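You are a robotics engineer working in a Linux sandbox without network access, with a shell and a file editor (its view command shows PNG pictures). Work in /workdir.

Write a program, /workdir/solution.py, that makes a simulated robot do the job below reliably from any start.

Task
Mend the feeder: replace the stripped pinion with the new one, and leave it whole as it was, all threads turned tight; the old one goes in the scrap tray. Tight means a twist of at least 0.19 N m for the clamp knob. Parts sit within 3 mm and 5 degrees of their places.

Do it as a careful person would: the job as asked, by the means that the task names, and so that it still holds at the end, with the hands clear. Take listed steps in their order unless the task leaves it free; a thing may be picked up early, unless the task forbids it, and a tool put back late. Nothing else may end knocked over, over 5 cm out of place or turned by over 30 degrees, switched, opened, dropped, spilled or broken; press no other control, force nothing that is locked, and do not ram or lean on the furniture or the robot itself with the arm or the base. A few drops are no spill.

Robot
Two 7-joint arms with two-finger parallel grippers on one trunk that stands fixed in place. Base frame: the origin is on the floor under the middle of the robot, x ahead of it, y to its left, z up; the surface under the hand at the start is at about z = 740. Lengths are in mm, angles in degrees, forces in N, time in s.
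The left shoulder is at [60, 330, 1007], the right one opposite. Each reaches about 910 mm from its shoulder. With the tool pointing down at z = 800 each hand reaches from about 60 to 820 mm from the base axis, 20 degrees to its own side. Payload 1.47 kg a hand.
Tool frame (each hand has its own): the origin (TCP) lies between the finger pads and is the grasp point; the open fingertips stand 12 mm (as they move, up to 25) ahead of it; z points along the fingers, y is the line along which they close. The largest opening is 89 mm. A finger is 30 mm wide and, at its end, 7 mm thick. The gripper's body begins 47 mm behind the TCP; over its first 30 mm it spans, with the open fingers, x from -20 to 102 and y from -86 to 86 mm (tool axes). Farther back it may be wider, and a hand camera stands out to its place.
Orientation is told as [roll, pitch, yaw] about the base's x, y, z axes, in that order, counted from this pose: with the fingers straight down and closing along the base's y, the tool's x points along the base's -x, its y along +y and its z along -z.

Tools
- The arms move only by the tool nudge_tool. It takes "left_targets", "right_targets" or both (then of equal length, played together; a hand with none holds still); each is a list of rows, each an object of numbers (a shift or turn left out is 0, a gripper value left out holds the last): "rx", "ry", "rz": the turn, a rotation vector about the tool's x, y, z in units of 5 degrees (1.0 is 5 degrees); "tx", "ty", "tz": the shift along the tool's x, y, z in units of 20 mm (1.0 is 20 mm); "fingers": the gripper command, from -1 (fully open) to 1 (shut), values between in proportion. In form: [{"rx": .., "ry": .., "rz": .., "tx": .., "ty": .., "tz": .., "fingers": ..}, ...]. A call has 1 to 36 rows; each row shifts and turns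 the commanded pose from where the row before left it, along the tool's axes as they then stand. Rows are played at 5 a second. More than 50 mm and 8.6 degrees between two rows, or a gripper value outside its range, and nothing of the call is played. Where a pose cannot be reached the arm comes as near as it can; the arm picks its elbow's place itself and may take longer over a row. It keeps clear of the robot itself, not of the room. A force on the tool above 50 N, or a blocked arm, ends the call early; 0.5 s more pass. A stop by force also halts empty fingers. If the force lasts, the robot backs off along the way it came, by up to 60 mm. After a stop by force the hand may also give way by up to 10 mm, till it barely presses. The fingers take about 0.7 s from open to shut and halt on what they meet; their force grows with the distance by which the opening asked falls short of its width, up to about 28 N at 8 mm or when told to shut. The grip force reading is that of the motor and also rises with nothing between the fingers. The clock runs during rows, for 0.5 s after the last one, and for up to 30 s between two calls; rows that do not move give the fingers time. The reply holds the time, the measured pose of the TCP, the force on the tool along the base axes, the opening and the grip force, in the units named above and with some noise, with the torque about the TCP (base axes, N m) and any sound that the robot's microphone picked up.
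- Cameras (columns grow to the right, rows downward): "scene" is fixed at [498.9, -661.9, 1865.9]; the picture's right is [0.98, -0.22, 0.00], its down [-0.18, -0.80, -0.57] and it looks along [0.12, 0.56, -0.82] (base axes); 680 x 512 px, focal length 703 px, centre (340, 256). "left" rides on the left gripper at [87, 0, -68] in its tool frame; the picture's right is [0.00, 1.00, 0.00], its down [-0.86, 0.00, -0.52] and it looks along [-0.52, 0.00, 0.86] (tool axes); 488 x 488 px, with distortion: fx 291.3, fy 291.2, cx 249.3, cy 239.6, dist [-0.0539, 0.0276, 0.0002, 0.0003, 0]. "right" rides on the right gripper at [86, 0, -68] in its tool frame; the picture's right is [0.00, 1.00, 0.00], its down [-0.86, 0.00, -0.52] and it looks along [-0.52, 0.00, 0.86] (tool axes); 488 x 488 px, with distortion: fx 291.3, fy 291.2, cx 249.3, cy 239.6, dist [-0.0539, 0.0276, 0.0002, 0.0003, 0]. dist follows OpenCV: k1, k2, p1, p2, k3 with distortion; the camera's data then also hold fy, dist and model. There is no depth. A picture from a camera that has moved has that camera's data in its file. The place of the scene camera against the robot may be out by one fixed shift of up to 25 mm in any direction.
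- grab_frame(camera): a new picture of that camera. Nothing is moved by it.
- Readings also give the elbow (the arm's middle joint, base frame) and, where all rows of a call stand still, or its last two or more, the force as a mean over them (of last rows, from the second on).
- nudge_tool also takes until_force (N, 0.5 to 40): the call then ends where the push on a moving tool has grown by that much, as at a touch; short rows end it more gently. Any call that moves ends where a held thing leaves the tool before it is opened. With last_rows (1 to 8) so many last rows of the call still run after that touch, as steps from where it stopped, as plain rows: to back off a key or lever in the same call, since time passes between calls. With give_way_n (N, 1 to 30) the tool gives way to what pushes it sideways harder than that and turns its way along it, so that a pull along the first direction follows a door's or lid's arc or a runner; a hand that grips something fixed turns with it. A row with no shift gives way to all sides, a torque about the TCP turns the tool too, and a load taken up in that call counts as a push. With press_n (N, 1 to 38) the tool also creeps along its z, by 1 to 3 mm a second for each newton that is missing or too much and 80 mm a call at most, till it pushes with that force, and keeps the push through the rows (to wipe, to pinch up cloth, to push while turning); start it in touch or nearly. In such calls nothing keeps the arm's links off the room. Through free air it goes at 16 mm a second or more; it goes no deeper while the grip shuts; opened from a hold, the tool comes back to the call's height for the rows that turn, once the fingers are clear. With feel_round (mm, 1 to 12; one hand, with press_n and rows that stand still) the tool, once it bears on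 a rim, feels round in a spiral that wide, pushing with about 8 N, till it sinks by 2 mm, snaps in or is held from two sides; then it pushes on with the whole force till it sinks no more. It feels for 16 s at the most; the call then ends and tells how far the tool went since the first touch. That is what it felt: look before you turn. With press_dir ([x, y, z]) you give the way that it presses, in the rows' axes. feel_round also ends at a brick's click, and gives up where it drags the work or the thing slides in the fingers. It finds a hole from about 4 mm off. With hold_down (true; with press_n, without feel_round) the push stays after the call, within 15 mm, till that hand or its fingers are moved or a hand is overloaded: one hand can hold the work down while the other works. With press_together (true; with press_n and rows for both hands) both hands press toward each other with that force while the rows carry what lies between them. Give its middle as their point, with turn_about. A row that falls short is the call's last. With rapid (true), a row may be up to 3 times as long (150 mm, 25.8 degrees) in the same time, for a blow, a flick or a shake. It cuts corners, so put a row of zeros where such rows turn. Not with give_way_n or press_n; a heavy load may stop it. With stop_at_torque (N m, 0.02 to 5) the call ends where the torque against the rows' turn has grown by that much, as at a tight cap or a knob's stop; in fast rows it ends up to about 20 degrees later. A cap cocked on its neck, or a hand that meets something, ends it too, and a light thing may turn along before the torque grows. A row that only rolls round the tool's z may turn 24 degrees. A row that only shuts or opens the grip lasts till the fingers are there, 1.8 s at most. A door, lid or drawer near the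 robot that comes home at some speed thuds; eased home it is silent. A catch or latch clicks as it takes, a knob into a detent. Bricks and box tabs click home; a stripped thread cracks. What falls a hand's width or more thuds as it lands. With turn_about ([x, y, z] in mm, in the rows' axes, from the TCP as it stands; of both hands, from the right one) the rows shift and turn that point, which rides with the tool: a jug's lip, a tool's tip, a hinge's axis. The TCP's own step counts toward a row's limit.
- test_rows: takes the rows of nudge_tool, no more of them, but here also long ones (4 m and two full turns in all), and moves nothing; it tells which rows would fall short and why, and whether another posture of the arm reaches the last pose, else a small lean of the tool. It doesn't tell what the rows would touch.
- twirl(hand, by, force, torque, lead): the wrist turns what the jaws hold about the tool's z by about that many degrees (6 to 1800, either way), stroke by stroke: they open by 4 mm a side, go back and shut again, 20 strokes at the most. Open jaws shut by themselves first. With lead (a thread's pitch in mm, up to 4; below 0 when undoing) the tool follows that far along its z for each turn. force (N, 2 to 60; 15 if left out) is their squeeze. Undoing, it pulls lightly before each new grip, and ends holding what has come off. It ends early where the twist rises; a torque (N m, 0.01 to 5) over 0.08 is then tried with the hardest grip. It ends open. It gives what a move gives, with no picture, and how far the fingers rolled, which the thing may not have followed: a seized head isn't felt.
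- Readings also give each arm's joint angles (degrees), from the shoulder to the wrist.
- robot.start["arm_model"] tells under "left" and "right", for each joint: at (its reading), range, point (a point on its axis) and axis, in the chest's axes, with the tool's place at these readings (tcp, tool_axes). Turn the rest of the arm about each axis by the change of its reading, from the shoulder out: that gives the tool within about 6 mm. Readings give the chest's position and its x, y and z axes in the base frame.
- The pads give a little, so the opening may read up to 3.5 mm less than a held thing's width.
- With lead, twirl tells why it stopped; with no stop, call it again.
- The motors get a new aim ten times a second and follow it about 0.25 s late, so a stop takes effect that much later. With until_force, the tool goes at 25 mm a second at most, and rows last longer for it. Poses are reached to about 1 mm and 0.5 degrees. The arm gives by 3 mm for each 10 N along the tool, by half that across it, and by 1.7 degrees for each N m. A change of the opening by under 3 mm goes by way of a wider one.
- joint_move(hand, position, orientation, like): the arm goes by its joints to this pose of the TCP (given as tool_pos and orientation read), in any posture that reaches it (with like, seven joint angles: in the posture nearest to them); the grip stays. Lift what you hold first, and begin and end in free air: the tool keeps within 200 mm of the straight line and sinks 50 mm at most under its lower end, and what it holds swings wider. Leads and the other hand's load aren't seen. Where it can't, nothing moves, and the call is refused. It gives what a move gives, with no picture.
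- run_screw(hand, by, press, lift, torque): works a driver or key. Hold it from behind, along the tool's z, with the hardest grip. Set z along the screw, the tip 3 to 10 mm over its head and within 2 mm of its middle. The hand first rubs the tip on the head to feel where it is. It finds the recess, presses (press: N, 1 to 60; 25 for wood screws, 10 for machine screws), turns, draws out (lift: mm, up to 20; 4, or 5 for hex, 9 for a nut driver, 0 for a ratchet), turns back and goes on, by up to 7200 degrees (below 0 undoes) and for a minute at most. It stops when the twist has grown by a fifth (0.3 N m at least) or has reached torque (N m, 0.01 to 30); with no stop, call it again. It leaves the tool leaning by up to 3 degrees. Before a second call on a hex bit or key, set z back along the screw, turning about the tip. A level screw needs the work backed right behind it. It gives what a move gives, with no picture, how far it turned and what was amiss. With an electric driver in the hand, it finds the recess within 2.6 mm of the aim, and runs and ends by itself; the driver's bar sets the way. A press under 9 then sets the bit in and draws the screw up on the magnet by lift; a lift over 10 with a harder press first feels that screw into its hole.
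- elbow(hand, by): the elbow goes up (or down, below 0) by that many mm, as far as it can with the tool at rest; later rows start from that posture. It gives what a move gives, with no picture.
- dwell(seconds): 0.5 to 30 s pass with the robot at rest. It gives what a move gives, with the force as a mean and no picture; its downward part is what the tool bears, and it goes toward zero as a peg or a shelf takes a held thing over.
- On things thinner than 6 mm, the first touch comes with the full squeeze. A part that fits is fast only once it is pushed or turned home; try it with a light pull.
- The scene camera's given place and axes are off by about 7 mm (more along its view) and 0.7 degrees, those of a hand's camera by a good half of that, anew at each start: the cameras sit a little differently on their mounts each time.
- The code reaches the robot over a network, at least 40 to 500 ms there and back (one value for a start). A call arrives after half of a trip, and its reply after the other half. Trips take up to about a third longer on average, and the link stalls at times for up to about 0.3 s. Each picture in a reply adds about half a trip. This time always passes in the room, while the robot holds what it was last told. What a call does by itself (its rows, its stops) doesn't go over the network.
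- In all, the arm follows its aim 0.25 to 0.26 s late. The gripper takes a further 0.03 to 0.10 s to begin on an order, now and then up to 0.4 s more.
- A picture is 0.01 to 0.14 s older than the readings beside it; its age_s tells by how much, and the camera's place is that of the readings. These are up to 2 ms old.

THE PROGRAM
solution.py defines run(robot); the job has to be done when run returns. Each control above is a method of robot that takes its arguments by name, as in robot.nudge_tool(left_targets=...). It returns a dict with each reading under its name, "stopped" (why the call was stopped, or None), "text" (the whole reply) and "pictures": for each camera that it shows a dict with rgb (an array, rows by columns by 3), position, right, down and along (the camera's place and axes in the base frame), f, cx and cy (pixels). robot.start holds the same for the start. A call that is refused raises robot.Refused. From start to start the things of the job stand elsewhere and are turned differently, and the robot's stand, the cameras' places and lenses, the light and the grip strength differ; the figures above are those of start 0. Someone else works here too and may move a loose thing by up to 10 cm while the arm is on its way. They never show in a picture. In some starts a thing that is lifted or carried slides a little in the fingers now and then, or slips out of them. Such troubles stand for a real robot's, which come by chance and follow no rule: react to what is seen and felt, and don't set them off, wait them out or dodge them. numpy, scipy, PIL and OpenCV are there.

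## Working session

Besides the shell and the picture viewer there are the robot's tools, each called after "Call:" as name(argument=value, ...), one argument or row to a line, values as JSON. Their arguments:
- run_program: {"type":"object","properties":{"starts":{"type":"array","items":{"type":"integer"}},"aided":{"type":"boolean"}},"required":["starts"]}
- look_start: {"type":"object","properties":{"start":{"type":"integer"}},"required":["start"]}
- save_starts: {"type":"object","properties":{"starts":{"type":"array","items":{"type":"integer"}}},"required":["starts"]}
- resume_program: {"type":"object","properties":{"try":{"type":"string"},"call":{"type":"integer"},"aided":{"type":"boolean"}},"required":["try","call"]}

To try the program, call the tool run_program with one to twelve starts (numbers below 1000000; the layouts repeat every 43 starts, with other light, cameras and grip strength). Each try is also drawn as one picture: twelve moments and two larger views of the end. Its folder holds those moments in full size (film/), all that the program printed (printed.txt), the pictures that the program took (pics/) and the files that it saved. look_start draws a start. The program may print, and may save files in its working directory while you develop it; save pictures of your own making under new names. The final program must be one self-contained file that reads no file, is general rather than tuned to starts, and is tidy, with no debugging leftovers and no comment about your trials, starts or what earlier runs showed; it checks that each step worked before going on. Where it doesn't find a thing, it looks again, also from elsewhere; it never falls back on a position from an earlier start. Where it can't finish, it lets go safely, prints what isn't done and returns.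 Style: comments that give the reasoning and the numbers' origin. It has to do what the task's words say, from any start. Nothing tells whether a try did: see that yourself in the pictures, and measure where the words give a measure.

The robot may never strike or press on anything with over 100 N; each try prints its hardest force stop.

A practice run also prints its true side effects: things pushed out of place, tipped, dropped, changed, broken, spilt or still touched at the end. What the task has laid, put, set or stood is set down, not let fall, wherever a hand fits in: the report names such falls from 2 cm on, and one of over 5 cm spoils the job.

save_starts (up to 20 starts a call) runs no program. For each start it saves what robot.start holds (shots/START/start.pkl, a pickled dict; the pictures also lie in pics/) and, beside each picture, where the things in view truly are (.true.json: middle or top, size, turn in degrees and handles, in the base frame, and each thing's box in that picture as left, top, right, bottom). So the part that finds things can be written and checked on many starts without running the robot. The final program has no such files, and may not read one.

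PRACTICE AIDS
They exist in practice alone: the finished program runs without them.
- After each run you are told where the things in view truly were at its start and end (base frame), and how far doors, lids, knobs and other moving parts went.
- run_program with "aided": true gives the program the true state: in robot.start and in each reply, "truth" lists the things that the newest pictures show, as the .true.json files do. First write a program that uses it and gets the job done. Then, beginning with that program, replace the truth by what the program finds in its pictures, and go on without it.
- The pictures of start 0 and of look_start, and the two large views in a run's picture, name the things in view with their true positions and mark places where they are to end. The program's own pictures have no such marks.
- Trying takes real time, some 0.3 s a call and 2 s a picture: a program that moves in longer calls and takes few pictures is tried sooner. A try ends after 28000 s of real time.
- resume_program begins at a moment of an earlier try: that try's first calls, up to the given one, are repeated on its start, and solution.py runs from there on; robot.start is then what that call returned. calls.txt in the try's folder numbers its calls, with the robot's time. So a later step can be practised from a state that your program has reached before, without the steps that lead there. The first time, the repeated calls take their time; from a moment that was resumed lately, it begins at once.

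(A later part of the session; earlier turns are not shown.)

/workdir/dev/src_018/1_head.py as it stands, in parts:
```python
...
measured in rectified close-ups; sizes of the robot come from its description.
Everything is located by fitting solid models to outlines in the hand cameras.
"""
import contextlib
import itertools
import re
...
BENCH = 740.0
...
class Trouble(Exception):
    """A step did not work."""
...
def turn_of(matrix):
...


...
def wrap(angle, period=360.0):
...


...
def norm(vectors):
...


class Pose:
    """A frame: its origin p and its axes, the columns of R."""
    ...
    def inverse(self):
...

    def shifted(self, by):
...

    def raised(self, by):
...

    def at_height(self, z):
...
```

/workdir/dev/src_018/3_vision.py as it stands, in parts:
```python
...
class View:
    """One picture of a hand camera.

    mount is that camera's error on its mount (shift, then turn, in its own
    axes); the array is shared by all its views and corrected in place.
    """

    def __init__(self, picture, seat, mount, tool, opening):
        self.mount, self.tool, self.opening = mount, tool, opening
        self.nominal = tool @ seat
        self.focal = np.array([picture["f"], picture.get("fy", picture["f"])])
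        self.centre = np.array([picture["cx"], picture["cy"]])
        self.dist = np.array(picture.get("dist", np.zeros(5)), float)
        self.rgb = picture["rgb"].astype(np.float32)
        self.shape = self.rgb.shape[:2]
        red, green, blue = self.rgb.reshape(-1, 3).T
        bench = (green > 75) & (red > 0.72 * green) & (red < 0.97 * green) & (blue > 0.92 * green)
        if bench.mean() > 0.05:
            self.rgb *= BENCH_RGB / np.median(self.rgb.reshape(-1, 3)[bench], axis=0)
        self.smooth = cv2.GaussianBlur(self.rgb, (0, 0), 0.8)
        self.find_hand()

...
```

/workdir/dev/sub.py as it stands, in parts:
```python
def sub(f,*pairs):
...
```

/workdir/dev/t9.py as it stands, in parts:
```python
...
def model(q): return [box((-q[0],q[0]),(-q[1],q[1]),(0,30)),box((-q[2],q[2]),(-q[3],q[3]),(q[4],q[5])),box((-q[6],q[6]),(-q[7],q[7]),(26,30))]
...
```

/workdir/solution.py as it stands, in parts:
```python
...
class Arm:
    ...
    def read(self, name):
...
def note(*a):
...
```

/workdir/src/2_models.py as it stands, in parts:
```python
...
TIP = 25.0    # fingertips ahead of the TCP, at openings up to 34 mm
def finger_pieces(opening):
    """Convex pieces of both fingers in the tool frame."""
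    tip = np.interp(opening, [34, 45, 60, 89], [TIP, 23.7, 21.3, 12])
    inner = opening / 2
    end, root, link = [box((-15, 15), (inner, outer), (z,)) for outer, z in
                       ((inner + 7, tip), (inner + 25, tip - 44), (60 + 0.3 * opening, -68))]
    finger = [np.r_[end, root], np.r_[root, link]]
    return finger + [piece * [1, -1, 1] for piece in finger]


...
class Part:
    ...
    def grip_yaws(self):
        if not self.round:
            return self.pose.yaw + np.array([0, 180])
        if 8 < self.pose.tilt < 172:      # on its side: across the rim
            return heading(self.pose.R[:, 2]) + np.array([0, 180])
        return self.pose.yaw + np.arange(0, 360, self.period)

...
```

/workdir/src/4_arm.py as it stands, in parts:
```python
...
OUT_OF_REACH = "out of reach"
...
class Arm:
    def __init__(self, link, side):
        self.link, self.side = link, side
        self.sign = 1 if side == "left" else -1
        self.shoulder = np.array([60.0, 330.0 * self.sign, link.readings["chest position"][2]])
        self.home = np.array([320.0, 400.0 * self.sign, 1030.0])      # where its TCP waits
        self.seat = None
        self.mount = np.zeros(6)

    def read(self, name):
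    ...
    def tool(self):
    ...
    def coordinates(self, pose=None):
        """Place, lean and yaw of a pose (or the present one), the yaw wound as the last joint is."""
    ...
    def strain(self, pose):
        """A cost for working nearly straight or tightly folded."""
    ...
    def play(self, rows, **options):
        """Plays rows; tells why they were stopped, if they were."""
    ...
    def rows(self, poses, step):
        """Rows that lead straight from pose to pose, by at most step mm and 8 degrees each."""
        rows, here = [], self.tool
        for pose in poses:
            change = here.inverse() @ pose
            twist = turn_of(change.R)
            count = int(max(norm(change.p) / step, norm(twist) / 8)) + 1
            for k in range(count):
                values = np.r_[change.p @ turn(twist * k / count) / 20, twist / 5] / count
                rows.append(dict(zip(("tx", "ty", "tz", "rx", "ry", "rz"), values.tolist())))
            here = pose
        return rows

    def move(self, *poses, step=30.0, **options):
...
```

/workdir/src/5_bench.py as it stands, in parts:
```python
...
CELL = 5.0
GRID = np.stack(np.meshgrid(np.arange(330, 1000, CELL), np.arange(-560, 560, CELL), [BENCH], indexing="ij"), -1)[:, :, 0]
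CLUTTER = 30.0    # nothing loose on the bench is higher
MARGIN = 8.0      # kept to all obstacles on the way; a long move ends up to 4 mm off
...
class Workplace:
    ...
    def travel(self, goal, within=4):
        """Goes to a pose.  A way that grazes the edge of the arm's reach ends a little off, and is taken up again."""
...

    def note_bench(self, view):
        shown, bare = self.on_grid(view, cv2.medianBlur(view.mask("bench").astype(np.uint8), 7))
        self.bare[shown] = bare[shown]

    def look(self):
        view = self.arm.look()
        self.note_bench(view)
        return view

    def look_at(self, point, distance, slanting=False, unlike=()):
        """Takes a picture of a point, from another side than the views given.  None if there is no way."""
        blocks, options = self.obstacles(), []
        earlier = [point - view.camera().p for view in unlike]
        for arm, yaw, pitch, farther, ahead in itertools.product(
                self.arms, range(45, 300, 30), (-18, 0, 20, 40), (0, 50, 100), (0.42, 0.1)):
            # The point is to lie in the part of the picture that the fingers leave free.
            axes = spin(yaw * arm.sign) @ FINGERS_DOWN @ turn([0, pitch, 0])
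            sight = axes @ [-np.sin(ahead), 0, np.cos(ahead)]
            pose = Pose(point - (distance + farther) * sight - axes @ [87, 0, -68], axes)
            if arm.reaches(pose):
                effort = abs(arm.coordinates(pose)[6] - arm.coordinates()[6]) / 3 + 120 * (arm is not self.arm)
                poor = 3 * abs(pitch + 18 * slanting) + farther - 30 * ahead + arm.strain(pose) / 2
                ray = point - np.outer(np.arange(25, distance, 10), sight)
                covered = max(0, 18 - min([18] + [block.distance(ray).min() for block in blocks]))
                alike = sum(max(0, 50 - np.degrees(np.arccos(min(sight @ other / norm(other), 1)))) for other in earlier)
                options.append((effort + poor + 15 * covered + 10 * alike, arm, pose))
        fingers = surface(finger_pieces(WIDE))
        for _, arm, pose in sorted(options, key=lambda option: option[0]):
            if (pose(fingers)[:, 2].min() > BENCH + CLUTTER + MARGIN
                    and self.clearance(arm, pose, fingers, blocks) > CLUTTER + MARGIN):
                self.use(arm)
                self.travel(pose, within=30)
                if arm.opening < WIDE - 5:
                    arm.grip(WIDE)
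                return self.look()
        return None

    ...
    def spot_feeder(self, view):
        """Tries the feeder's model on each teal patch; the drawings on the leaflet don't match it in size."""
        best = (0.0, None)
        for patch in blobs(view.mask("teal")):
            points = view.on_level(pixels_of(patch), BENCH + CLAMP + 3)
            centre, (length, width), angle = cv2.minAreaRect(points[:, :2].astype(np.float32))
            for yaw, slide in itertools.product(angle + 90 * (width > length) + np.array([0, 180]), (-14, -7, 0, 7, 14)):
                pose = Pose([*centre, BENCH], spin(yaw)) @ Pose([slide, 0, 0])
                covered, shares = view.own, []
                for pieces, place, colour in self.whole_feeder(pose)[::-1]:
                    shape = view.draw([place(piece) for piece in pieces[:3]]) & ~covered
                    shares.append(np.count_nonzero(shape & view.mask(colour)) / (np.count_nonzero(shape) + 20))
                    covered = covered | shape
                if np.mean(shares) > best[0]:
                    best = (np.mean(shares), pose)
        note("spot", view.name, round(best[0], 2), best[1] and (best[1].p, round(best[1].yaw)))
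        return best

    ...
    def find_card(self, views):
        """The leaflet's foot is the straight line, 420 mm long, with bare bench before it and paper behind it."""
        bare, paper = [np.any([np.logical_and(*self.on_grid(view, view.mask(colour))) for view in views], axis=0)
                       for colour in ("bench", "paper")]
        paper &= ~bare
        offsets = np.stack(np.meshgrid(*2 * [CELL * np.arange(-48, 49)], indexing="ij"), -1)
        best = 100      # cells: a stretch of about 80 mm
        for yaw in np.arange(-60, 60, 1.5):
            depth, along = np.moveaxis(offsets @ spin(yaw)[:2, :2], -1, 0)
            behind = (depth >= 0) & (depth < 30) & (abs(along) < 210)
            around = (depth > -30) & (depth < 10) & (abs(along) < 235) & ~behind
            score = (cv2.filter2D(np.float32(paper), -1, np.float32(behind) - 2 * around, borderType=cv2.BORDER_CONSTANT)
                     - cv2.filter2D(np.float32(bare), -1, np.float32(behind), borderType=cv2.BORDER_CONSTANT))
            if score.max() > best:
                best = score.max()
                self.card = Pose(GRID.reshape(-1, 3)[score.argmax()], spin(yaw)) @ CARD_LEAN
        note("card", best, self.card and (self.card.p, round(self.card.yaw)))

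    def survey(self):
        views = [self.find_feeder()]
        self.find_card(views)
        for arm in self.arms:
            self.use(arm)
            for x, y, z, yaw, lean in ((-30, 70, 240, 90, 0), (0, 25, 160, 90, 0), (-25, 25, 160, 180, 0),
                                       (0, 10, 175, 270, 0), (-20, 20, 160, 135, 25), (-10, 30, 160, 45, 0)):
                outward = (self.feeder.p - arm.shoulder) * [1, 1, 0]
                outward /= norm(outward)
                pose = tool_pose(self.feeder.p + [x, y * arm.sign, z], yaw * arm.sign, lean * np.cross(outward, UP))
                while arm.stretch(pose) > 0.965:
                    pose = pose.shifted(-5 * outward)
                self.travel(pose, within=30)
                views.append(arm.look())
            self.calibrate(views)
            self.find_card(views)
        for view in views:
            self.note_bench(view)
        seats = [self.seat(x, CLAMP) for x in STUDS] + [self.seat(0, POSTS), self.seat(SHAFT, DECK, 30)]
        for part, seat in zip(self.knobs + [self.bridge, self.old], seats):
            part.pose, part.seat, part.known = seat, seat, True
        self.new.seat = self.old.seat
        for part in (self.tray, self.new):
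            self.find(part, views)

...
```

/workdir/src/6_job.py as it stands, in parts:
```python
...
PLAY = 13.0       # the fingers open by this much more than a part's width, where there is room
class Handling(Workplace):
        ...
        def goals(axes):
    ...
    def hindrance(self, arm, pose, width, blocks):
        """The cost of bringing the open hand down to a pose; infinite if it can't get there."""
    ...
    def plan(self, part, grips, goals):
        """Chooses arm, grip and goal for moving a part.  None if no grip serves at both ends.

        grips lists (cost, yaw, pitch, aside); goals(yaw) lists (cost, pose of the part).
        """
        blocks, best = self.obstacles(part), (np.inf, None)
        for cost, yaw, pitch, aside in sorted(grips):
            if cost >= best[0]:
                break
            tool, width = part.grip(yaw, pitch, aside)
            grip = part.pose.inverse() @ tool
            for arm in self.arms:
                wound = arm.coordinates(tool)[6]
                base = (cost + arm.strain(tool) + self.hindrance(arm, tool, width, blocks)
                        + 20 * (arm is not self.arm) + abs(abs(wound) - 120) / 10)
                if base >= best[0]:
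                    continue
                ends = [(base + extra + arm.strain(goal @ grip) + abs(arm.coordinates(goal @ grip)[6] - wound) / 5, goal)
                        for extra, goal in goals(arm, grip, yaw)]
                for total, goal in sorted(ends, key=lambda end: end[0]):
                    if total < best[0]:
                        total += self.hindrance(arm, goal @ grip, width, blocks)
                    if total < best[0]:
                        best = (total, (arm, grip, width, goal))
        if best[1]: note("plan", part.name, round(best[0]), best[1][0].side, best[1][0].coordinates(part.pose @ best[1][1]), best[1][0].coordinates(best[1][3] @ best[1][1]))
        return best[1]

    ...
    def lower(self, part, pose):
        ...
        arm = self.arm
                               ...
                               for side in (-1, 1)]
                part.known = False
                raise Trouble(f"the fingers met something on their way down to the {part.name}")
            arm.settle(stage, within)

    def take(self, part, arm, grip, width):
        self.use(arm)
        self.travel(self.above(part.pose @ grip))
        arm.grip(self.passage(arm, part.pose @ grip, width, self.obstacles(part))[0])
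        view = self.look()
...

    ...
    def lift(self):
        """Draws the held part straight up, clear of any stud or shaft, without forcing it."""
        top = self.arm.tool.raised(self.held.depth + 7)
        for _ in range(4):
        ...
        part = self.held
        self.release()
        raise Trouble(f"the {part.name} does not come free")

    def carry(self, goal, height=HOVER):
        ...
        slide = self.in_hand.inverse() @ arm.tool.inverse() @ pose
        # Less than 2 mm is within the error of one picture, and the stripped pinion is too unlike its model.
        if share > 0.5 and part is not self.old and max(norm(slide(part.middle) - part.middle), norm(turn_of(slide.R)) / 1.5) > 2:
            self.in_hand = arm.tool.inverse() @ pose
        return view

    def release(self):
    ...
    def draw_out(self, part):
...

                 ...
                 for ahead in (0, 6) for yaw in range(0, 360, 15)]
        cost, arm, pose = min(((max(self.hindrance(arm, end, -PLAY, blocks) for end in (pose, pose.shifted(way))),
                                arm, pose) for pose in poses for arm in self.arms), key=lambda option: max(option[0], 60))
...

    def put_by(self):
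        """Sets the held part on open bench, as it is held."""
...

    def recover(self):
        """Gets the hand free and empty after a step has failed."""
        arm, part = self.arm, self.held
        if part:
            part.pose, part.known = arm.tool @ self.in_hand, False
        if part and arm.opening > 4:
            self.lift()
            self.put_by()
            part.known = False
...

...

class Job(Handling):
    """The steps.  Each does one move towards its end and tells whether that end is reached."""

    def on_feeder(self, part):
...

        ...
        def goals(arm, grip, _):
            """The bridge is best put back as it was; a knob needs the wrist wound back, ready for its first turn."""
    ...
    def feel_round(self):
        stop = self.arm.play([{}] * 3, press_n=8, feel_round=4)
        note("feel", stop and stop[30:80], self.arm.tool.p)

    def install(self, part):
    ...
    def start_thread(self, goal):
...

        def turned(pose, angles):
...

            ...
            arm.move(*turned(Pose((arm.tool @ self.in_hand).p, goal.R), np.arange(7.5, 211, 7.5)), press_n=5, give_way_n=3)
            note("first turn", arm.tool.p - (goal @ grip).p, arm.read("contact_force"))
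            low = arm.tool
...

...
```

```bash
cd /workdir/runs && grep -B4 -A6 'met something' 021_start44/log.txt | sed 's/  */ /g' | cut -c1-220; grep -B2 -A12 'slipped' 021_start23/log.txt | grep -v recognise | sed 's/  */ /g' | cut -c1-220; grep -h EVENT 021_*/log.txt | cut -c1-200; grep -h 'real time' 021_*/log.txt | cut -d']' -f2 | tr '\n' ';'
```

```text
[181 715s] STEP putting the bridge back
[181 715s] plan gear bridge 3 left [435.41 44.98 768. 0. -0. 0. 90.1 ] [605.03 0.26 856.05 0. -0. 0. 90.05]
[185 721s] confirm gear bridge v034 0.95 [-0.31 0.05 0. ]
[185 721s] confirmed gear bridge true ([435.0, 45.0, 748.0], -90.0, 0) err [0.1 0. 0. ] yaw 0.2 tilt 0.0
[187 726s] PRINT Trying again: the fingers met something on their way down to the gear bridge.
[199 747s] recognise gear bridge ['v036', 'v037'] [(0, 740.0, 0.99, 0.94), (90, 740.0, 0.37, 0.67), (90, 740.0, 0.39, 0.69), (180, 740.0, 0.67, 0.85)]
[199 747s] found gear bridge true ([409.0, -30.0, 748.0], -90.0, 0) err [ 0.6 -0.2 0. ] yaw 0.2 tilt 0.0
[199 747s] plan gear bridge 3 left [409.64 -30.22 768. 0. -0. 0. 90.19] [605.03 0.26 856.05 0. -0. 0. 90.05]
[203 754s] confirm gear bridge v038 0.97 [-0.58 0.68 0. ]
[203 754s] confirmed gear bridge true ([409.0, -30.0, 748.0], -90.0, 0) err [0.1 0.5 0. ] yaw 0.2 tilt 0.0
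[210 766s] in hand v039 gear bridge open 26.0 share 0.94 moved [ 0.45 -0. -0.36] [ 0. 0. -0.05] | prior true ([605.0, -1.0, 862.0], -90.0, 0) err [-0.4 0.7 -0.4] yaw -0.3 tilt 0.1 | fit err [-0.4 0.2 -0. ] yaw -0.3 tilt 
[186 670s] confirmed gear bridge true ([440.0, -1.0, 748.0], -90.0, 0) err [ 0.2 -0.2 0. ] yaw -0.2 tilt 0.0
[192 680s] EVENT stopped in row 8 (left hand): the held thing left the tool; the commanded pose is now the measured one
[192 680s] PRINT Trying again: a part slipped out of the fingers.
[205 699s] found gear bridge true ([467.0, 0.0, 748.0], -88.0, 0) err [0.2 0.2 0. ] yaw 0.4 tilt 0.0
[205 699s] plan gear bridge 3 left [467.19 0.17 768. 0. -0. 0. 92.36] [604.96 0.19 856.14 0. -0. 0. 89.91]
[209 706s] confirm gear bridge v037 0.99 [-0.4 0.08 0. ]
[209 706s] confirmed gear bridge true ([467.0, 0.0, 748.0], -88.0, 0) err [-0.2 0.3 0. ] yaw 0.4 tilt 0.0
[216 717s] in hand v038 gear bridge open 26.0 share 0.95 moved [ 0.02 -0. -0.15] [-0. -0. 0.21] | prior true ([604.0, 1.0, 861.0], -90.0, 0) err [ 0.2 -0.5 -0.4] yaw 0.1 tilt 0.3 | fit err [ 0.2 -0.5 -0.3] yaw -0.1 tilt 
[222 725s] sink [ 0.48 -0.24 -0.24] [-2.9 1.7 6.3]
[227 730s] seated gear bridge 0.95 [0.38 0.08 0.19]
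[227 730s] seated gear bridge true ([605.0, 0.0, 836.0], -90.0, 0) err [-0. 0.2 0.1] yaw -0.1 tilt 0.0
[227 730s] STEP tightening the first knob
[227 730s] plan clamp knob 16 left [525.51 129.32 771.5 0. -0. 0. 260.5 ] [605.06 66.19 872.64 0. -0. 0. 269.91]
[231 738s] confirm clamp knob v040 1.0 [ 0.35 -0.07 0. ]
[192 680s] EVENT stopped in row 8 (left hand): the held thing left the tool; the commanded pose is now the measured one
 real time 1095 cpu 21 pics 47; real time 1079 cpu 17 pics 40; real time 1150 cpu 18 pics 43; real time 1078 cpu 19 pics 40; real time 1109 cpu 22 pics 44; real time 1135 cpu 21 pics 48; real time 1131 cpu 17 pics 40; real time 1041 cpu 17 pics 40; real time 1056 cpu 17 pics 40; real time 1208 cpu 24 pics 48; real time 1082 cpu 19 pics 40; real time 1063 cpu 17 pics 40;
```

View /workdir/runs/021_start38/film.png

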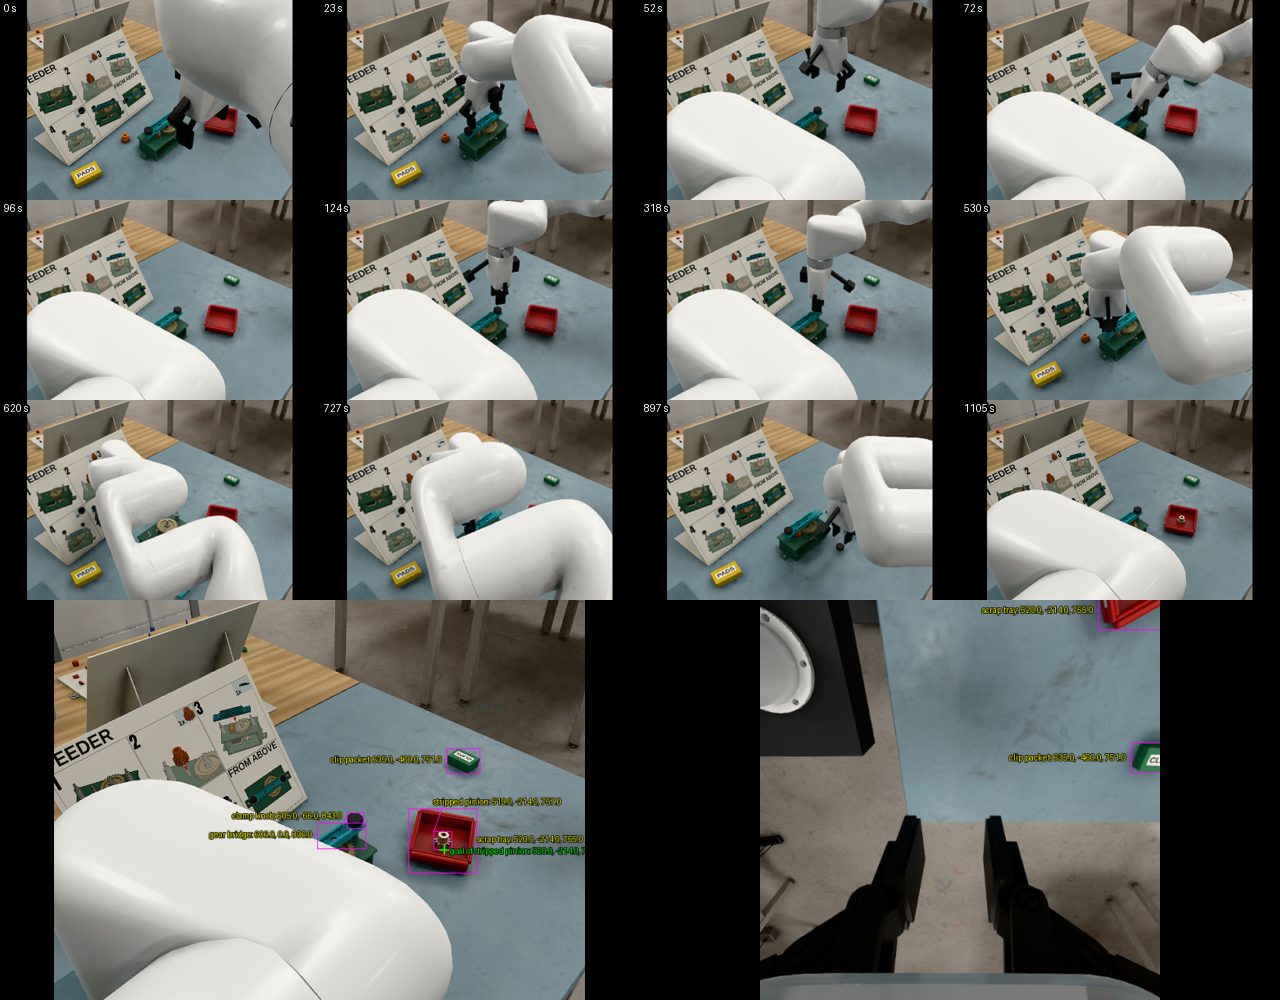

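```bash
cd /workdir && cat > dev/final.py <<'E'
import glob,re
s=''.join(open(f).read() for f in sorted(glob.glob('/workdir/src/*.py')))
s=''.join(l for l in s.splitlines(True) if not re.match(r'\s*(if best\[1\]: )?(note|audit|audit_hand|checkpoint)\(',l))
open('/workdir/solution.py','w').write(s.rstrip('\n')+'\n')
E
python3 dev/final.py; wc solution.py; awk 'length>120{print FILENAME":"FNR": "length": "$0}' solution.py; python3 -m pyflakes solution.py 2>&1 | head; python3 -m pycodestyle --max-line-length=120 solution.py 2>&1 | head -5; grep -n 'note\b\|audit\|checkpoint\|\.name\b' solution.py | grep -v 'f"' 
```

```text
 1539  9172 74596 solution.py
solution.py:678: 121: GRID = np.stack(np.meshgrid(np.arange(330, 1000, CELL), np.arange(-560, 560, CELL), [BENCH], indexing="ij"), -1)[:, :, 0]
solution.py:810: 121:                 alike = sum(max(0, 50 - np.degrees(np.arccos(min(sight @ other / norm(other), 1)))) for other in earlier)
solution.py:837: 121:             for yaw, slide in itertools.product(angle + 90 * (width > length) + np.array([0, 180]), (-14, -7, 0, 7, 14)):
solution.py:891: 121:             score = (cv2.filter2D(np.float32(paper), -1, np.float32(behind) - 2 * around, borderType=cv2.BORDER_CONSTANT)
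solution.py:1080: 121:                 ends = [(base + extra + arm.strain(goal @ grip) + abs(arm.coordinates(goal @ grip)[6] - wound) / 5, goal)
solution.py:1139: 126:             if self.arm.move(self.arm.tool.at_height(top.p[2]), step=4, until_force=12, give_way_n=3) in (None, OUT_OF_REACH):
solution.py:1155: 130:         if share > 0.5 and part is not self.old and max(norm(slide(part.middle) - part.middle), norm(turn_of(slide.R)) / 1.5) > 2:
solution.py:1219: 122:                                 arm, pose) for pose in poses for arm in self.arms), key=lambda option: max(option[0], 60))
solution.py:1250: 121:         return self.plan(part, [(abs(wrap(yaw - 180)), yaw, max(0, swing - 28) * part.round, 0) for yaw in yaws], tipped)
solution.py:1306: 121: KNOB_GRIP = 11 + TIP     # from a knob's seat up to the TCP, when the turning fingertips pass 2 mm over the bridge's ribs
solution.py:1460: 123:             arm.move(*turned(Pose((arm.tool @ self.in_hand).p, goal.R), np.arange(7.5, 211, 7.5)), press_n=5, give_way_n=3)
python3.13: No module named pyflakes
python3.13: No module named pycodestyle
191:        self.name, self.pieces, self.colour = name, pieces, colour
```

```bash
cd /workdir/dev && python3 - <<'E'
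from sub import sub
sub('src/1_head.py',
'''Everything is located by fitting solid models to outlines in the hand cameras.
''','''Everything is located by fitting solid models to outlines in the hand cameras.
Where there is a choice of arm, grip or place, the one of least cost is taken;
costs only rank the choices, a unit being worth about a millimetre of travel.
''')
sub('src/2_models.py',
'''    """Convex pieces of both fingers in the tool frame."""
''','''    """Convex pieces of both fingers in the tool frame.  They swing on links, so they draw back as they open."""
''',
'''        if not self.round:
            return self.pose.yaw + np.array([0, 180])''','''        """The yaws of the hand at which the fingers close squarely on it."""
        if not self.round:
            return self.pose.yaw + np.array([0, 180])''')
sub('src/3_vision.py',
'''        red, green, blue = self.rgb.reshape(-1, 3).T
''','''        # The blue-grey bench fills much of any picture, and so gives the camera's brightness and colour cast.
        red, green, blue = self.rgb.reshape(-1, 3).T
''',
'''    mount is that camera's error on its mount (shift, then turn, in its own
    axes); the array is shared by all its views and corrected in place.
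''','''    seat is the camera's given pose in the tool frame, and mount the error of that (shift, then
    turn, in the camera's axes); this array is shared by all its views and corrected in place.
''')
sub('src/4_arm.py',
'''        self.seat = None
        self.mount = np.zeros(6)
''','''        self.seat, self.mount = None, np.zeros(6)                     # of its camera: see View
''',
'''by at most step mm and 8 degrees each."""''','''by at most step mm and 8 degrees (of the 8.6 allowed) each."""''')
sub('src/5_bench.py',
('GRID = np.stack','CLUTTER'),'''GRID = np.stack(np.meshgrid(np.arange(330, 1000, CELL), np.arange(-560, 560, CELL), [BENCH],
                            indexing="ij"), -1)[:, :, 0]      # points on the bench, as far as the arms reach
''',
'# nothing loose on the bench is higher','# the height of the tray, the tallest of the loose things',
('                alike = sum(max(0, 50','                options.append'),'''                angles = np.degrees(np.arccos([min(sight @ other / norm(other), 1) for other in earlier]))
                alike = np.maximum(0, 50 - angles).sum()
''',
('            for yaw, slide in itertools.product(angle','                pose = Pose([*centre'),'''            angle += 90 * (width > length)
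            for yaw, slide in itertools.product((angle, angle + 180), (-14, -7, 0, 7, 14)):      # knobs hide its ends
''',
('            score = (cv2.filter2D','            if score.max()'),'''            score = sum(cv2.filter2D(np.float32(cells), -1, np.float32(weights), borderType=cv2.BORDER_CONSTANT)
                        for cells, weights in ((paper, behind - 2 * around), (bare, -1 * behind)))
''',
'''    def survey(self):
''','''    def survey(self):
        """Looks at the feeder from six sides with either hand, then finds the tray and the new pinion."""
''',
'note_bench(self, view)','map_bench(self, view)',
'''        self.note_bench(view)
        return view''','''        self.map_bench(view)
        return view''',
'''            self.note_bench(view)
''','''            self.map_bench(view)
''')
sub('src/6_job.py',
'goals(yaw) lists','goals(arm, grip, yaw) lists',
('                ends = [(base + extra','                for total, goal in'),'''                ends = [(base + extra + arm.strain(goal @ grip) + abs(arm.coordinates(goal @ grip)[6] - wound) / 5,
                         goal) for extra, goal in goals(arm, grip, yaw)]
''',
('        top = self.arm.tool.raised(self.held.depth + 7)','        self.release()\n        raise Trouble(f"the {part.name} does not come'),'''        arm, part = self.arm, self.held
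        top = arm.tool.p[2] + part.depth + 7
        for _ in range(4):
            if arm.move(arm.tool.at_height(top), step=4, until_force=12, give_way_n=3) in (None, OUT_OF_REACH):
                return
''',
('        # Less than 2 mm is within','            self.in_hand = arm.tool.inverse() @ pose'),'''        slid = norm(slide(part.middle) - part.middle) > 2 or norm(turn_of(slide.R)) > 3
        # Less than that is within the error of one picture, and the stripped pinion is too unlike its model.
        if slid and share > 0.5 and part is not self.old:
''',
('        cost, arm, pose = min(((max(self.hindrance','        part.known = False\n        if cost'),'''        options = [(max(self.hindrance(arm, end, -PLAY, blocks) for end in (pose, pose.shifted(way))), arm, pose)
                   for pose in poses for arm in self.arms]
        cost, arm, pose = min(options, key=lambda option: max(option[0], 60))      # the first with room enough
''',
('        return self.plan(part, [(abs(wrap(yaw - 180))','    def put_by'),'''        pitch = max(0, swing - 28) if part.round else 0
        return self.plan(part, [(abs(wrap(yaw - 180)), yaw, pitch, 0) for yaw in yaws], tipped)

''',
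('KNOB_GRIP = ','\n\nclass Job'),'''KNOB_GRIP = 11 + TIP     # from a knob's seat up to the TCP: the fingertips then pass 2 mm over the bridge's ribs
''',
('            arm.move(*turned(Pose((arm.tool','            note("first turn"'),'''            on_tip = Pose((arm.tool @ self.in_hand).p, goal.R)
            arm.move(*turned(on_tip, np.arange(7.5, 211, 7.5)), press_n=5, give_way_n=3)
''',
'''        stop = self.arm.play([{}] * 3, press_n=8, feel_round=4)
        note("feel", stop and stop[30:80], self.arm.tool.p)
''','''        self.arm.play([{}] * 3, press_n=8, feel_round=4)
        note("feel", self.arm.tool.p)
''',
'''    def take(self, part, arm, grip, width):
''','''    def take(self, part, arm, grip, width):
        """Checks from close above that a part is still there, grips it, checks the width, and lifts it."""
''')
E
cd ..; python3 dev/final.py; awk 'length>120{print FILENAME":"FNR": "length": "$0}' solution.py; bash dev/build.sh dev/x_drop.py
```

```text
(no output)
```

Call:
run_program(
  starts=[13,21,47,48,49,50,51,52,53,54,55,56],
  aided=true,
)

```text
start 13: the program ran to its end; ended at 1126 s after 343 calls; force stops 0; side effects: none; picture: runs/022_start13/film.png
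truly, at the start (base frame, mm): new pinion middle [457.0, -46.0, 753.0], turned -176.0 degrees; gear bridge middle [605.0, 0.0, 836.0], turned -90.0 degrees; clamp knob middle [605.0, 66.0, 843.0], turned -90.0 degrees; clamp knob middle [605.0, -66.0, 843.0], turned -90.0 degrees; stripped pinion middle [605.0, 30.0, 811.0], turned -90.0 degrees; scrap tray top [562.0, -235.0, 744.0], turned -123.0 degrees; scrap tray middle [562.0, -235.0, 755.0], turned -123.0 degrees
truly, at the end (base frame, mm): new pinion middle [537.0, -4.0, 753.0], turned -168.0 degrees; gear bridge middle [425.0, 70.0, 748.0], turned -120.0 degrees; clamp knob middle [525.0, 131.0, 748.0], turned -107.0 degrees; clamp knob middle [466.0, -191.0, 753.0], turned 144.0 degrees; stripped pinion middle [562.0, -235.0, 757.0], turned -90.0 degrees; scrap tray top [562.0, -235.0, 744.0], turned -123.0 degrees; yellow relay middle [555.0, 395.0, 753.0], turned -84.0 degrees; terminal block middle [555.0, 455.0, 751.0], turned -94.0 degrees; terminal block middle [555.0, 510.0, 751.0], turned -85.0 degrees; scrap tray middle [562.0, -235.0, 755.0], turned -123.0 degrees; clip packet middle [635.0, -460.0, 751.0], turned -1.0 degrees
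Trying again: a part slipped out of the fingers (injected).
Trying again: a part slipped out of the fingers (injected).
Trying again: a part slipped out of the fingers (injected).
Trying again: the new pinion is no longer where it was.
Trying again: the new pinion is no longer where it was.
Trying again: the new pinion is no longer where it was.
Trying again: the new pinion is no longer where it was.
Trying again: the new pinion is no longer where it was.
Trying again: the new pinion is no longer where it was.
Trying again: the new pinion is no longer where it was.
Trying again: the new pinion is no longer where it was.
Trying again: the new pinion is no longer where it was.
Stopped because the new pinion is no longer where it was. Not done: fitting the new pinion; putting the bridge back; tightening the first knob; tightening the second knob; a last look at the tray; moving the hands clear.

start 21: the program ran to its end; ended at 1366 s after 360 calls; force stops 0; side effects: none; picture: runs/022_start21/film.png
truly, at the start (base frame, mm): new pinion middle [682.0, 105.0, 753.0], turned 40.0 degrees; gear bridge middle [655.0, -50.0, 836.0], turned -90.0 degrees; clamp knob middle [655.0, 16.0, 843.0], turned -90.0 degrees; clamp knob middle [655.0, -116.0, 843.0], turned -90.0 degrees; stripped pinion middle [655.0, -20.0, 811.0], turned -90.0 degrees; scrap tray top [515.0, -120.0, 744.0], turned -104.0 degrees; scrap tray middle [515.0, -120.0, 755.0], turned -104.0 degrees; yellow relay middle [605.0, 345.0, 753.0], turned -84.0 degrees; pad packet middle [725.0, 210.0, 751.0], turned -100.0 degrees; terminal block middle [605.0, 405.0, 751.0], turned -94.0 degrees
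truly, at the end (base frame, mm): new pinion middle [655.0, -20.0, 811.0], turned 90.0 degrees; gear bridge middle [655.0, -49.0, 836.0], turned -90.0 degrees; clamp knob middle [655.0, 16.0, 843.0], turned 175.0 degrees; clamp knob middle [655.0, -116.0, 843.0], turned -32.0 degrees; stripped pinion middle [516.0, -120.0, 757.0], turned -90.0 degrees; scrap tray top [515.0, -120.0, 744.0], turned -104.0 degrees; terminal block middle [605.0, 405.0, 751.0], turned -94.0 degrees; yellow relay middle [605.0, 345.0, 753.0], turned -84.0 degrees; terminal block middle [605.0, 460.0, 751.0], turned -85.0 degrees; scrap tray middle [515.0, -120.0, 755.0], turned -104.0 degrees
Trying again: a part slipped out of the fingers (injected).
Trying again: a part slipped out of the fingers (injected).
Trying again: a part slipped out of the fingers (injected).
The feeder is mended.

start 47: the program ran to its end; ended at 1992 s after 1090 calls; force stops 0; side effects: none; picture: runs/022_start47/film.png
truly, at the start (base frame, mm): new pinion middle [484.0, -90.0, 753.0], turned 30.0 degrees; gear bridge middle [605.0, -100.0, 836.0], turned -90.0 degrees; clamp knob middle [605.0, -34.0, 843.0], turned -90.0 degrees; clamp knob middle [605.0, -166.0, 843.0], turned -90.0 degrees; stripped pinion middle [605.0, -70.0, 811.0], turned -90.0 degrees; scrap tray top [525.0, -242.0, 744.0], turned -58.0 degrees; scrap tray middle [525.0, -242.0, 755.0], turned -58.0 degrees; clip packet middle [635.0, -560.0, 751.0], turned -1.0 degrees
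truly, at the end (base frame, mm): new pinion middle [605.0, -70.0, 811.0], turned 30.0 degrees; gear bridge middle [453.0, 24.0, 753.0], turned -39.0 degrees; clamp knob middle [595.0, 50.0, 748.0], turned -26.0 degrees; clamp knob middle [446.0, -155.0, 748.0], turned -26.0 degrees; stripped pinion middle [522.0, -243.0, 757.0], turned -72.0 degrees; scrap tray top [525.0, -242.0, 744.0], turned -58.0 degrees; terminal block middle [555.0, 410.0, 751.0], turned -85.0 degrees; terminal block middle [555.0, 355.0, 751.0], turned -94.0 degrees; yellow relay middle [555.0, 295.0, 753.0], turned -84.0 degrees; scrap tray middle [525.0, -242.0, 755.0], turned -58.0 degrees; clip packet middle [635.0, -560.0, 751.0], turned -1.0 degrees
Trying again: a part slipped out of the fingers (injected).
Trying again: a part slipped out of the fingers (injected).
Trying again: a part slipped out of the fingers (injected).
Stopped because it did not come to an end. Not done: putting the bridge back; tightening the first knob; tightening the second knob; a last look at the tray; moving the hands clear.

start 48: the program ran to its end; ended at 1344 s after 400 calls; force stops 0; side effects: none; picture: runs/022_start48/film.png
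truly, at the start (base frame, mm): new pinion middle [782.0, 30.0, 753.0], turned 51.0 degrees; gear bridge middle [655.0, -50.0, 836.0], turned -90.0 degrees; clamp knob middle [655.0, 16.0, 843.0], turned -90.0 degrees; clamp knob middle [655.0, -116.0, 843.0], turned -90.0 degrees; stripped pinion middle [655.0, -20.0, 811.0], turned -90.0 degrees; scrap tray top [548.0, -148.0, 744.0], turned -78.0 degrees; scrap tray middle [548.0, -148.0, 755.0], turned -78.0 degrees; yellow relay middle [605.0, 345.0, 753.0], turned -84.0 degrees; terminal block middle [605.0, 405.0, 751.0], turned -94.0 degrees; pad packet middle [725.0, 210.0, 751.0], turned -100.0 degrees; terminal block middle [605.0, 460.0, 751.0], turned -85.0 degrees
truly, at the end (base frame, mm): new pinion middle [655.0, -20.0, 811.0], turned 30.0 degrees; gear bridge middle [656.0, -50.0, 836.0], turned -90.0 degrees; clamp knob middle [655.0, 16.0, 843.0], turned -148.0 degrees; clamp knob middle [655.0, -116.0, 843.0], turned -22.0 degrees; stripped pinion middle [548.0, -148.0, 757.0], turned 60.0 degrees; scrap tray top [549.0, -143.0, 744.0], turned -77.0 degrees; terminal block middle [605.0, 405.0, 751.0], turned -94.0 degrees; yellow relay middle [605.0, 345.0, 753.0], turned -84.0 degrees; terminal block middle [605.0, 460.0, 751.0], turned -85.0 degrees; scrap tray middle [549.0, -143.0, 755.0], turned -77.0 degrees
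Trying again: a part slipped out of the fingers (injected).
Trying again: a part slipped out of the fingers (injected).
Trying again: a part slipped out of the fingers (injected).
Trying again: the gear bridge is no longer where it was.
Trying again: a part slipped out of the fingers (injected).
Trying again: a part slipped out of the fingers (injected).
The feeder is mended.

start 49: the program ran to its end; ended at 1157 s after 318 calls; force stops 0; side effects: none; picture: runs/022_start49/film.png
truly, at the start (base frame, mm): new pinion middle [535.0, 44.0, 753.0], turned -84.0 degrees; gear bridge middle [655.0, 0.0, 836.0], turned -90.0 degrees; clamp knob middle [655.0, 66.0, 843.0], turned -90.0 degrees; clamp knob middle [655.0, -66.0, 843.0], turned -90.0 degrees; stripped pinion middle [655.0, 30.0, 811.0], turned -90.0 degrees; scrap tray top [720.0, -227.0, 744.0], turned -122.0 degrees; scrap tray middle [720.0, -227.0, 755.0], turned -122.0 degrees; yellow relay middle [605.0, 395.0, 753.0], turned -84.0 degrees; pad packet middle [725.0, 260.0, 751.0], turned -100.0 degrees
truly, at the end (base frame, mm): new pinion middle [655.0, 30.0, 811.0], turned -89.0 degrees; gear bridge middle [655.0, 1.0, 836.0], turned -90.0 degrees; clamp knob middle [655.0, 66.0, 843.0], turned -139.0 degrees; clamp knob middle [655.0, -66.0, 843.0], turned -24.0 degrees; stripped pinion middle [720.0, -227.0, 757.0], turned -92.0 degrees; scrap tray top [720.0, -227.0, 744.0], turned -122.0 degrees
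Trying again: a part slipped out of the fingers (injected).
The feeder is mended.

start 50: the program ran to its end; ended at 1191 s after 340 calls; force stops 0; side effects: none; picture: runs/022_start50/film.png
truly, at the start (base frame, mm): new pinion middle [437.0, -86.0, 753.0], turned 99.0 degrees; gear bridge middle [605.0, -50.0, 836.0], turned -90.0 degrees; clamp knob middle [605.0, 16.0, 843.0], turned -90.0 degrees; clamp knob middle [605.0, -116.0, 843.0], turned -90.0 degrees; stripped pinion middle [605.0, -20.0, 811.0], turned -90.0 degrees; scrap tray top [543.0, -251.0, 744.0], turned -73.0 degrees; scrap tray middle [543.0, -251.0, 755.0], turned -73.0 degrees; pad packet middle [675.0, 210.0, 751.0], turned -100.0 degrees; yellow relay middle [555.0, 345.0, 753.0], turned -84.0 degrees; terminal block middle [555.0, 405.0, 751.0], turned -94.0 degrees; leaflet middle [772.0, -118.0, 873.0], turned -87.0 degrees
truly, at the end (base frame, mm): new pinion middle [605.0, -20.0, 811.0], turned 90.0 degrees; gear bridge middle [606.0, -49.0, 836.0], turned -90.0 degrees; clamp knob middle [605.0, 16.0, 843.0], turned -87.0 degrees; clamp knob middle [605.0, -116.0, 843.0], turned -53.0 degrees; stripped pinion middle [574.0, -276.0, 757.0], turned -79.0 degrees; scrap tray top [543.0, -251.0, 744.0], turned -73.0 degrees; scrap tray middle [543.0, -251.0, 755.0], turned -73.0 degrees; clip packet middle [635.0, -510.0, 751.0], turned -1.0 degrees
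Trying again: a part slipped out of the fingers (injected).
Trying again: a part slipped out of the fingers (injected).
Trying again: a part slipped out of the fingers (injected).
Trying again: a part slipped out of the fingers (injected).
Trying again: a part slipped out of the fingers (injected).
The feeder is mended.

start 51: the program ran to its end; ended at 2364 s after 1100 calls; force stops 0; side effects: none; picture: runs/022_start51/film.png
truly, at the start (base frame, mm): new pinion middle [738.0, 118.0, 753.0], turned 46.0 degrees; gear bridge middle [655.0, 50.0, 836.0], turned -90.0 degrees; clamp knob middle [655.0, 116.0, 843.0], turned -90.0 degrees; clamp knob middle [655.0, -16.0, 843.0], turned -90.0 degrees; stripped pinion middle [655.0, 80.0, 811.0], turned -90.0 degrees; scrap tray top [677.0, -160.0, 744.0], turned -121.0 degrees; scrap tray middle [677.0, -160.0, 755.0], turned -121.0 degrees
truly, at the end (base frame, mm): new pinion middle [655.0, 80.0, 811.0], turned 30.0 degrees; gear bridge middle [450.0, -134.0, 748.0], turned -21.0 degrees; clamp knob middle [551.0, 110.0, 748.0], turned -95.0 degrees; clamp knob middle [584.0, -27.0, 753.0], turned -60.0 degrees; stripped pinion middle [677.0, -159.0, 757.0], turned -90.0 degrees; scrap tray top [677.0, -160.0, 744.0], turned -121.0 degrees; yellow relay middle [605.0, 445.0, 753.0], turned -84.0 degrees; terminal block middle [605.0, 505.0, 751.0], turned -94.0 degrees; terminal block middle [605.0, 560.0, 751.0], turned -85.0 degrees
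Trying again: a part slipped out of the fingers (injected).
Trying again: a part slipped out of the fingers (injected).
Trying again: the new pinion is no longer where it was.
Stopped because it did not come to an end. Not done: putting the bridge back; tightening the first knob; tightening the second knob; a last look at the tray; moving the hands clear.

start 52: the program ran to its end; ended at 2225 s after 1110 calls; force stops 0; side effects: none; picture: runs/022_start52/film.png
truly, at the start (base frame, mm): new pinion middle [737.0, -169.0, 753.0], turned 31.0 degrees; gear bridge middle [605.0, -100.0, 836.0], turned -90.0 degrees; clamp knob middle [605.0, -34.0, 843.0], turned -90.0 degrees; clamp knob middle [605.0, -166.0, 843.0], turned -90.0 degrees; stripped pinion middle [605.0, -70.0, 811.0], turned -90.0 degrees; scrap tray top [620.0, -304.0, 744.0], turned -102.0 degrees; pad packet middle [675.0, 160.0, 751.0], turned -100.0 degrees; yellow relay middle [555.0, 295.0, 753.0], turned -84.0 degrees; terminal block middle [555.0, 355.0, 751.0], turned -94.0 degrees; fan cover middle [690.0, 345.0, 752.0], turned -88.0 degrees; terminal block middle [555.0, 410.0, 751.0], turned -85.0 degrees; leaflet middle [881.0, -45.0, 873.0], turned -88.0 degrees
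truly, at the end (base frame, mm): new pinion middle [605.0, -70.0, 811.0], turned 30.0 degrees; gear bridge middle [406.0, 134.0, 748.0], turned -62.0 degrees; clamp knob middle [595.0, 49.0, 748.0], turned -29.0 degrees; clamp knob middle [500.0, -159.0, 748.0], turned -7.0 degrees; stripped pinion middle [618.0, -304.0, 757.0], turned -90.0 degrees; scrap tray top [620.0, -304.0, 744.0], turned -102.0 degrees; terminal block middle [555.0, 410.0, 751.0], turned -85.0 degrees; terminal block middle [555.0, 355.0, 751.0], turned -94.0 degrees; yellow relay middle [555.0, 295.0, 753.0], turned -84.0 degrees; scrap tray middle [620.0, -304.0, 755.0], turned -102.0 degrees; clip packet middle [635.0, -560.0, 751.0], turned -1.0 degrees
Trying again: a part slipped out of the fingers (injected).
Trying again: a part slipped out of the fingers (injected).
Trying again: a part slipped out of the fingers (injected).
Stopped because it did not come to an end. Not done: putting the bridge back; tightening the first knob; tightening the second knob; a last look at the tray; moving the hands clear.

start 53: the program ran to its end; ended at 2253 s after 1033 calls; force stops 0; side effects: none; picture: runs/022_start53/film.png
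truly, at the start (base frame, mm): new pinion middle [533.0, 83.0, 753.0], turned -13.0 degrees; gear bridge middle [655.0, 50.0, 836.0], turned -90.0 degrees; clamp knob middle [655.0, 116.0, 843.0], turned -90.0 degrees; clamp knob middle [655.0, -16.0, 843.0], turned -90.0 degrees; stripped pinion middle [655.0, 80.0, 811.0], turned -90.0 degrees; scrap tray top [604.0, -107.0, 744.0], turned -102.0 degrees; scrap tray middle [604.0, -107.0, 755.0], turned -102.0 degrees
truly, at the end (base frame, mm): new pinion middle [655.0, 80.0, 811.0], turned -30.0 degrees; gear bridge middle [441.0, 6.0, 748.0], turned -124.0 degrees; clamp knob middle [511.0, 149.0, 748.0], turned -97.0 degrees; clamp knob middle [530.0, 1.0, 748.0], turned -6.0 degrees; stripped pinion middle [604.0, -106.0, 757.0], turned -90.0 degrees; scrap tray top [604.0, -107.0, 744.0], turned -102.0 degrees; yellow relay middle [605.0, 445.0, 753.0], turned -84.0 degrees; terminal block middle [605.0, 505.0, 751.0], turned -94.0 degrees; terminal block middle [605.0, 560.0, 751.0], turned -85.0 degrees
Trying again: a part slipped out of the fingers (injected).
Trying again: a part slipped out of the fingers (injected).
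Trying again: a part slipped out of the fingers (injected).
Stopped because it did not come to an end. Not done: putting the bridge back; tightening the first knob; tightening the second knob; a last look at the tray; moving the hands clear.

start 54: the program ran to its end; ended at 1412 s after 472 calls; force stops 0; side effects: none; picture: runs/022_start54/film.png
truly, at the start (base frame, mm): new pinion middle [762.0, -96.0, 753.0], turned -154.0 degrees; gear bridge middle [655.0, 50.0, 836.0], turned -90.0 degrees; clamp knob middle [655.0, 116.0, 843.0], turned -90.0 degrees; clamp knob middle [655.0, -16.0, 843.0], turned -90.0 degrees; stripped pinion middle [655.0, 80.0, 811.0], turned -90.0 degrees; scrap tray top [556.0, -137.0, 744.0], turned -116.0 degrees; scrap tray middle [556.0, -137.0, 755.0], turned -116.0 degrees
truly, at the end (base frame, mm): new pinion middle [655.0, 80.0, 811.0], turned -150.0 degrees; gear bridge middle [655.0, 50.0, 836.0], turned -90.0 degrees; clamp knob middle [655.0, 116.0, 843.0], turned -52.0 degrees; clamp knob middle [655.0, -16.0, 843.0], turned -19.0 degrees; stripped pinion middle [559.0, -135.0, 756.0], turned 114.0 degrees; scrap tray top [557.0, -137.0, 744.0], turned -116.0 degrees; yellow relay middle [605.0, 445.0, 753.0], turned -84.0 degrees; terminal block middle [605.0, 505.0, 751.0], turned -94.0 degrees; terminal block middle [605.0, 560.0, 751.0], turned -85.0 degrees; scrap tray middle [557.0, -137.0, 755.0], turned -116.0 degrees
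Trying again: a part slipped out of the fingers (injected).
Trying again: a part slipped out of the fingers (injected).
Trying again: the grip on the new pinion reads 0.0 mm, not 19.
Trying again: a part slipped out of the fingers (injected).
Trying again: a part slipped out of the fingers (injected).
Trying again: a part slipped out of the fingers (injected).
The feeder is mended.

start 55: the program ran to its end; ended at 1438 s after 382 calls; force stops 0; side effects: none; picture: runs/022_start55/film.png
truly, at the start (base frame, mm): new pinion middle [639.0, 179.0, 753.0], turned -48.0 degrees; gear bridge middle [655.0, 50.0, 836.0], turned -90.0 degrees; clamp knob middle [655.0, 116.0, 843.0], turned -90.0 degrees; clamp knob middle [655.0, -16.0, 843.0], turned -90.0 degrees; stripped pinion middle [655.0, 80.0, 811.0], turned -90.0 degrees; scrap tray top [658.0, -156.0, 744.0], turned -112.0 degrees; scrap tray middle [658.0, -156.0, 755.0], turned -112.0 degrees
truly, at the end (base frame, mm): new pinion middle [655.0, 80.0, 811.0], turned -30.0 degrees; gear bridge middle [655.0, 49.0, 836.0], turned -90.0 degrees; clamp knob middle [655.0, 116.0, 843.0], turned -125.0 degrees; clamp knob middle [655.0, -16.0, 843.0], turned 130.0 degrees; stripped pinion middle [659.0, -151.0, 757.0], turned 91.0 degrees; scrap tray top [658.0, -156.0, 744.0], turned -112.0 degrees; yellow relay middle [605.0, 445.0, 753.0], turned -84.0 degrees; terminal block middle [605.0, 505.0, 751.0], turned -94.0 degrees; terminal block middle [605.0, 560.0, 751.0], turned -85.0 degrees
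Trying again: a part slipped out of the fingers (injected).
Trying again: a part slipped out of the fingers (injected).
Trying again: a part slipped out of the fingers (injected).
The feeder is mended.

start 56: the program ran to its end; ended at 1039 s after 326 calls; force stops 0; side effects: none; picture: runs/022_start56/film.png
truly, at the start (base frame, mm): new pinion middle [457.0, -46.0, 753.0], turned -176.0 degrees; gear bridge middle [605.0, 0.0, 836.0], turned -90.0 degrees; clamp knob middle [605.0, 66.0, 843.0], turned -90.0 degrees; clamp knob middle [605.0, -66.0, 843.0], turned -90.0 degrees; stripped pinion middle [605.0, 30.0, 811.0], turned -90.0 degrees; scrap tray top [562.0, -235.0, 744.0], turned -123.0 degrees; scrap tray middle [562.0, -235.0, 755.0], turned -123.0 degrees; leaflet middle [796.0, -62.0, 873.0], turned -92.0 degrees; clip packet middle [635.0, -460.0, 751.0], turned -1.0 degrees
truly, at the end (base frame, mm): new pinion middle [543.0, -1.0, 753.0], turned -161.0 degrees; gear bridge middle [439.0, 66.0, 748.0], turned -119.0 degrees; clamp knob middle [526.0, 129.0, 748.0], turned -106.0 degrees; clamp knob middle [491.0, -126.0, 753.0], turned -81.0 degrees; stripped pinion middle [562.0, -235.0, 757.0], turned -90.0 degrees; scrap tray top [562.0, -235.0, 744.0], turned -123.0 degrees; scrap tray middle [562.0, -235.0, 755.0], turned -123.0 degrees; clip packet middle [635.0, -460.0, 751.0], turned -1.0 degrees
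Trying again: a part slipped out of the fingers (injected).
Trying again: a part slipped out of the fingers (injected).
Trying again: a part slipped out of the fingers (injected).
Trying again: the new pinion is no longer where it was.
Trying again: the new pinion is no longer where it was.
Trying again: the new pinion is no longer where it was.
Trying again: the new pinion is no longer where it was.
Trying again: the new pinion is no longer where it was.
Trying again: the new pinion is no longer where it was.
Trying again: the new pinion is no longer where it was.
Trying again: the new pinion is no longer where it was.
Trying again: the new pinion is no longer where it was.
Stopped because the new pinion is no longer where it was. Not done: fitting the new pinion; putting the bridge back; tightening the first knob; tightening the second knob; a last look at the tray; moving the hands clear.
```

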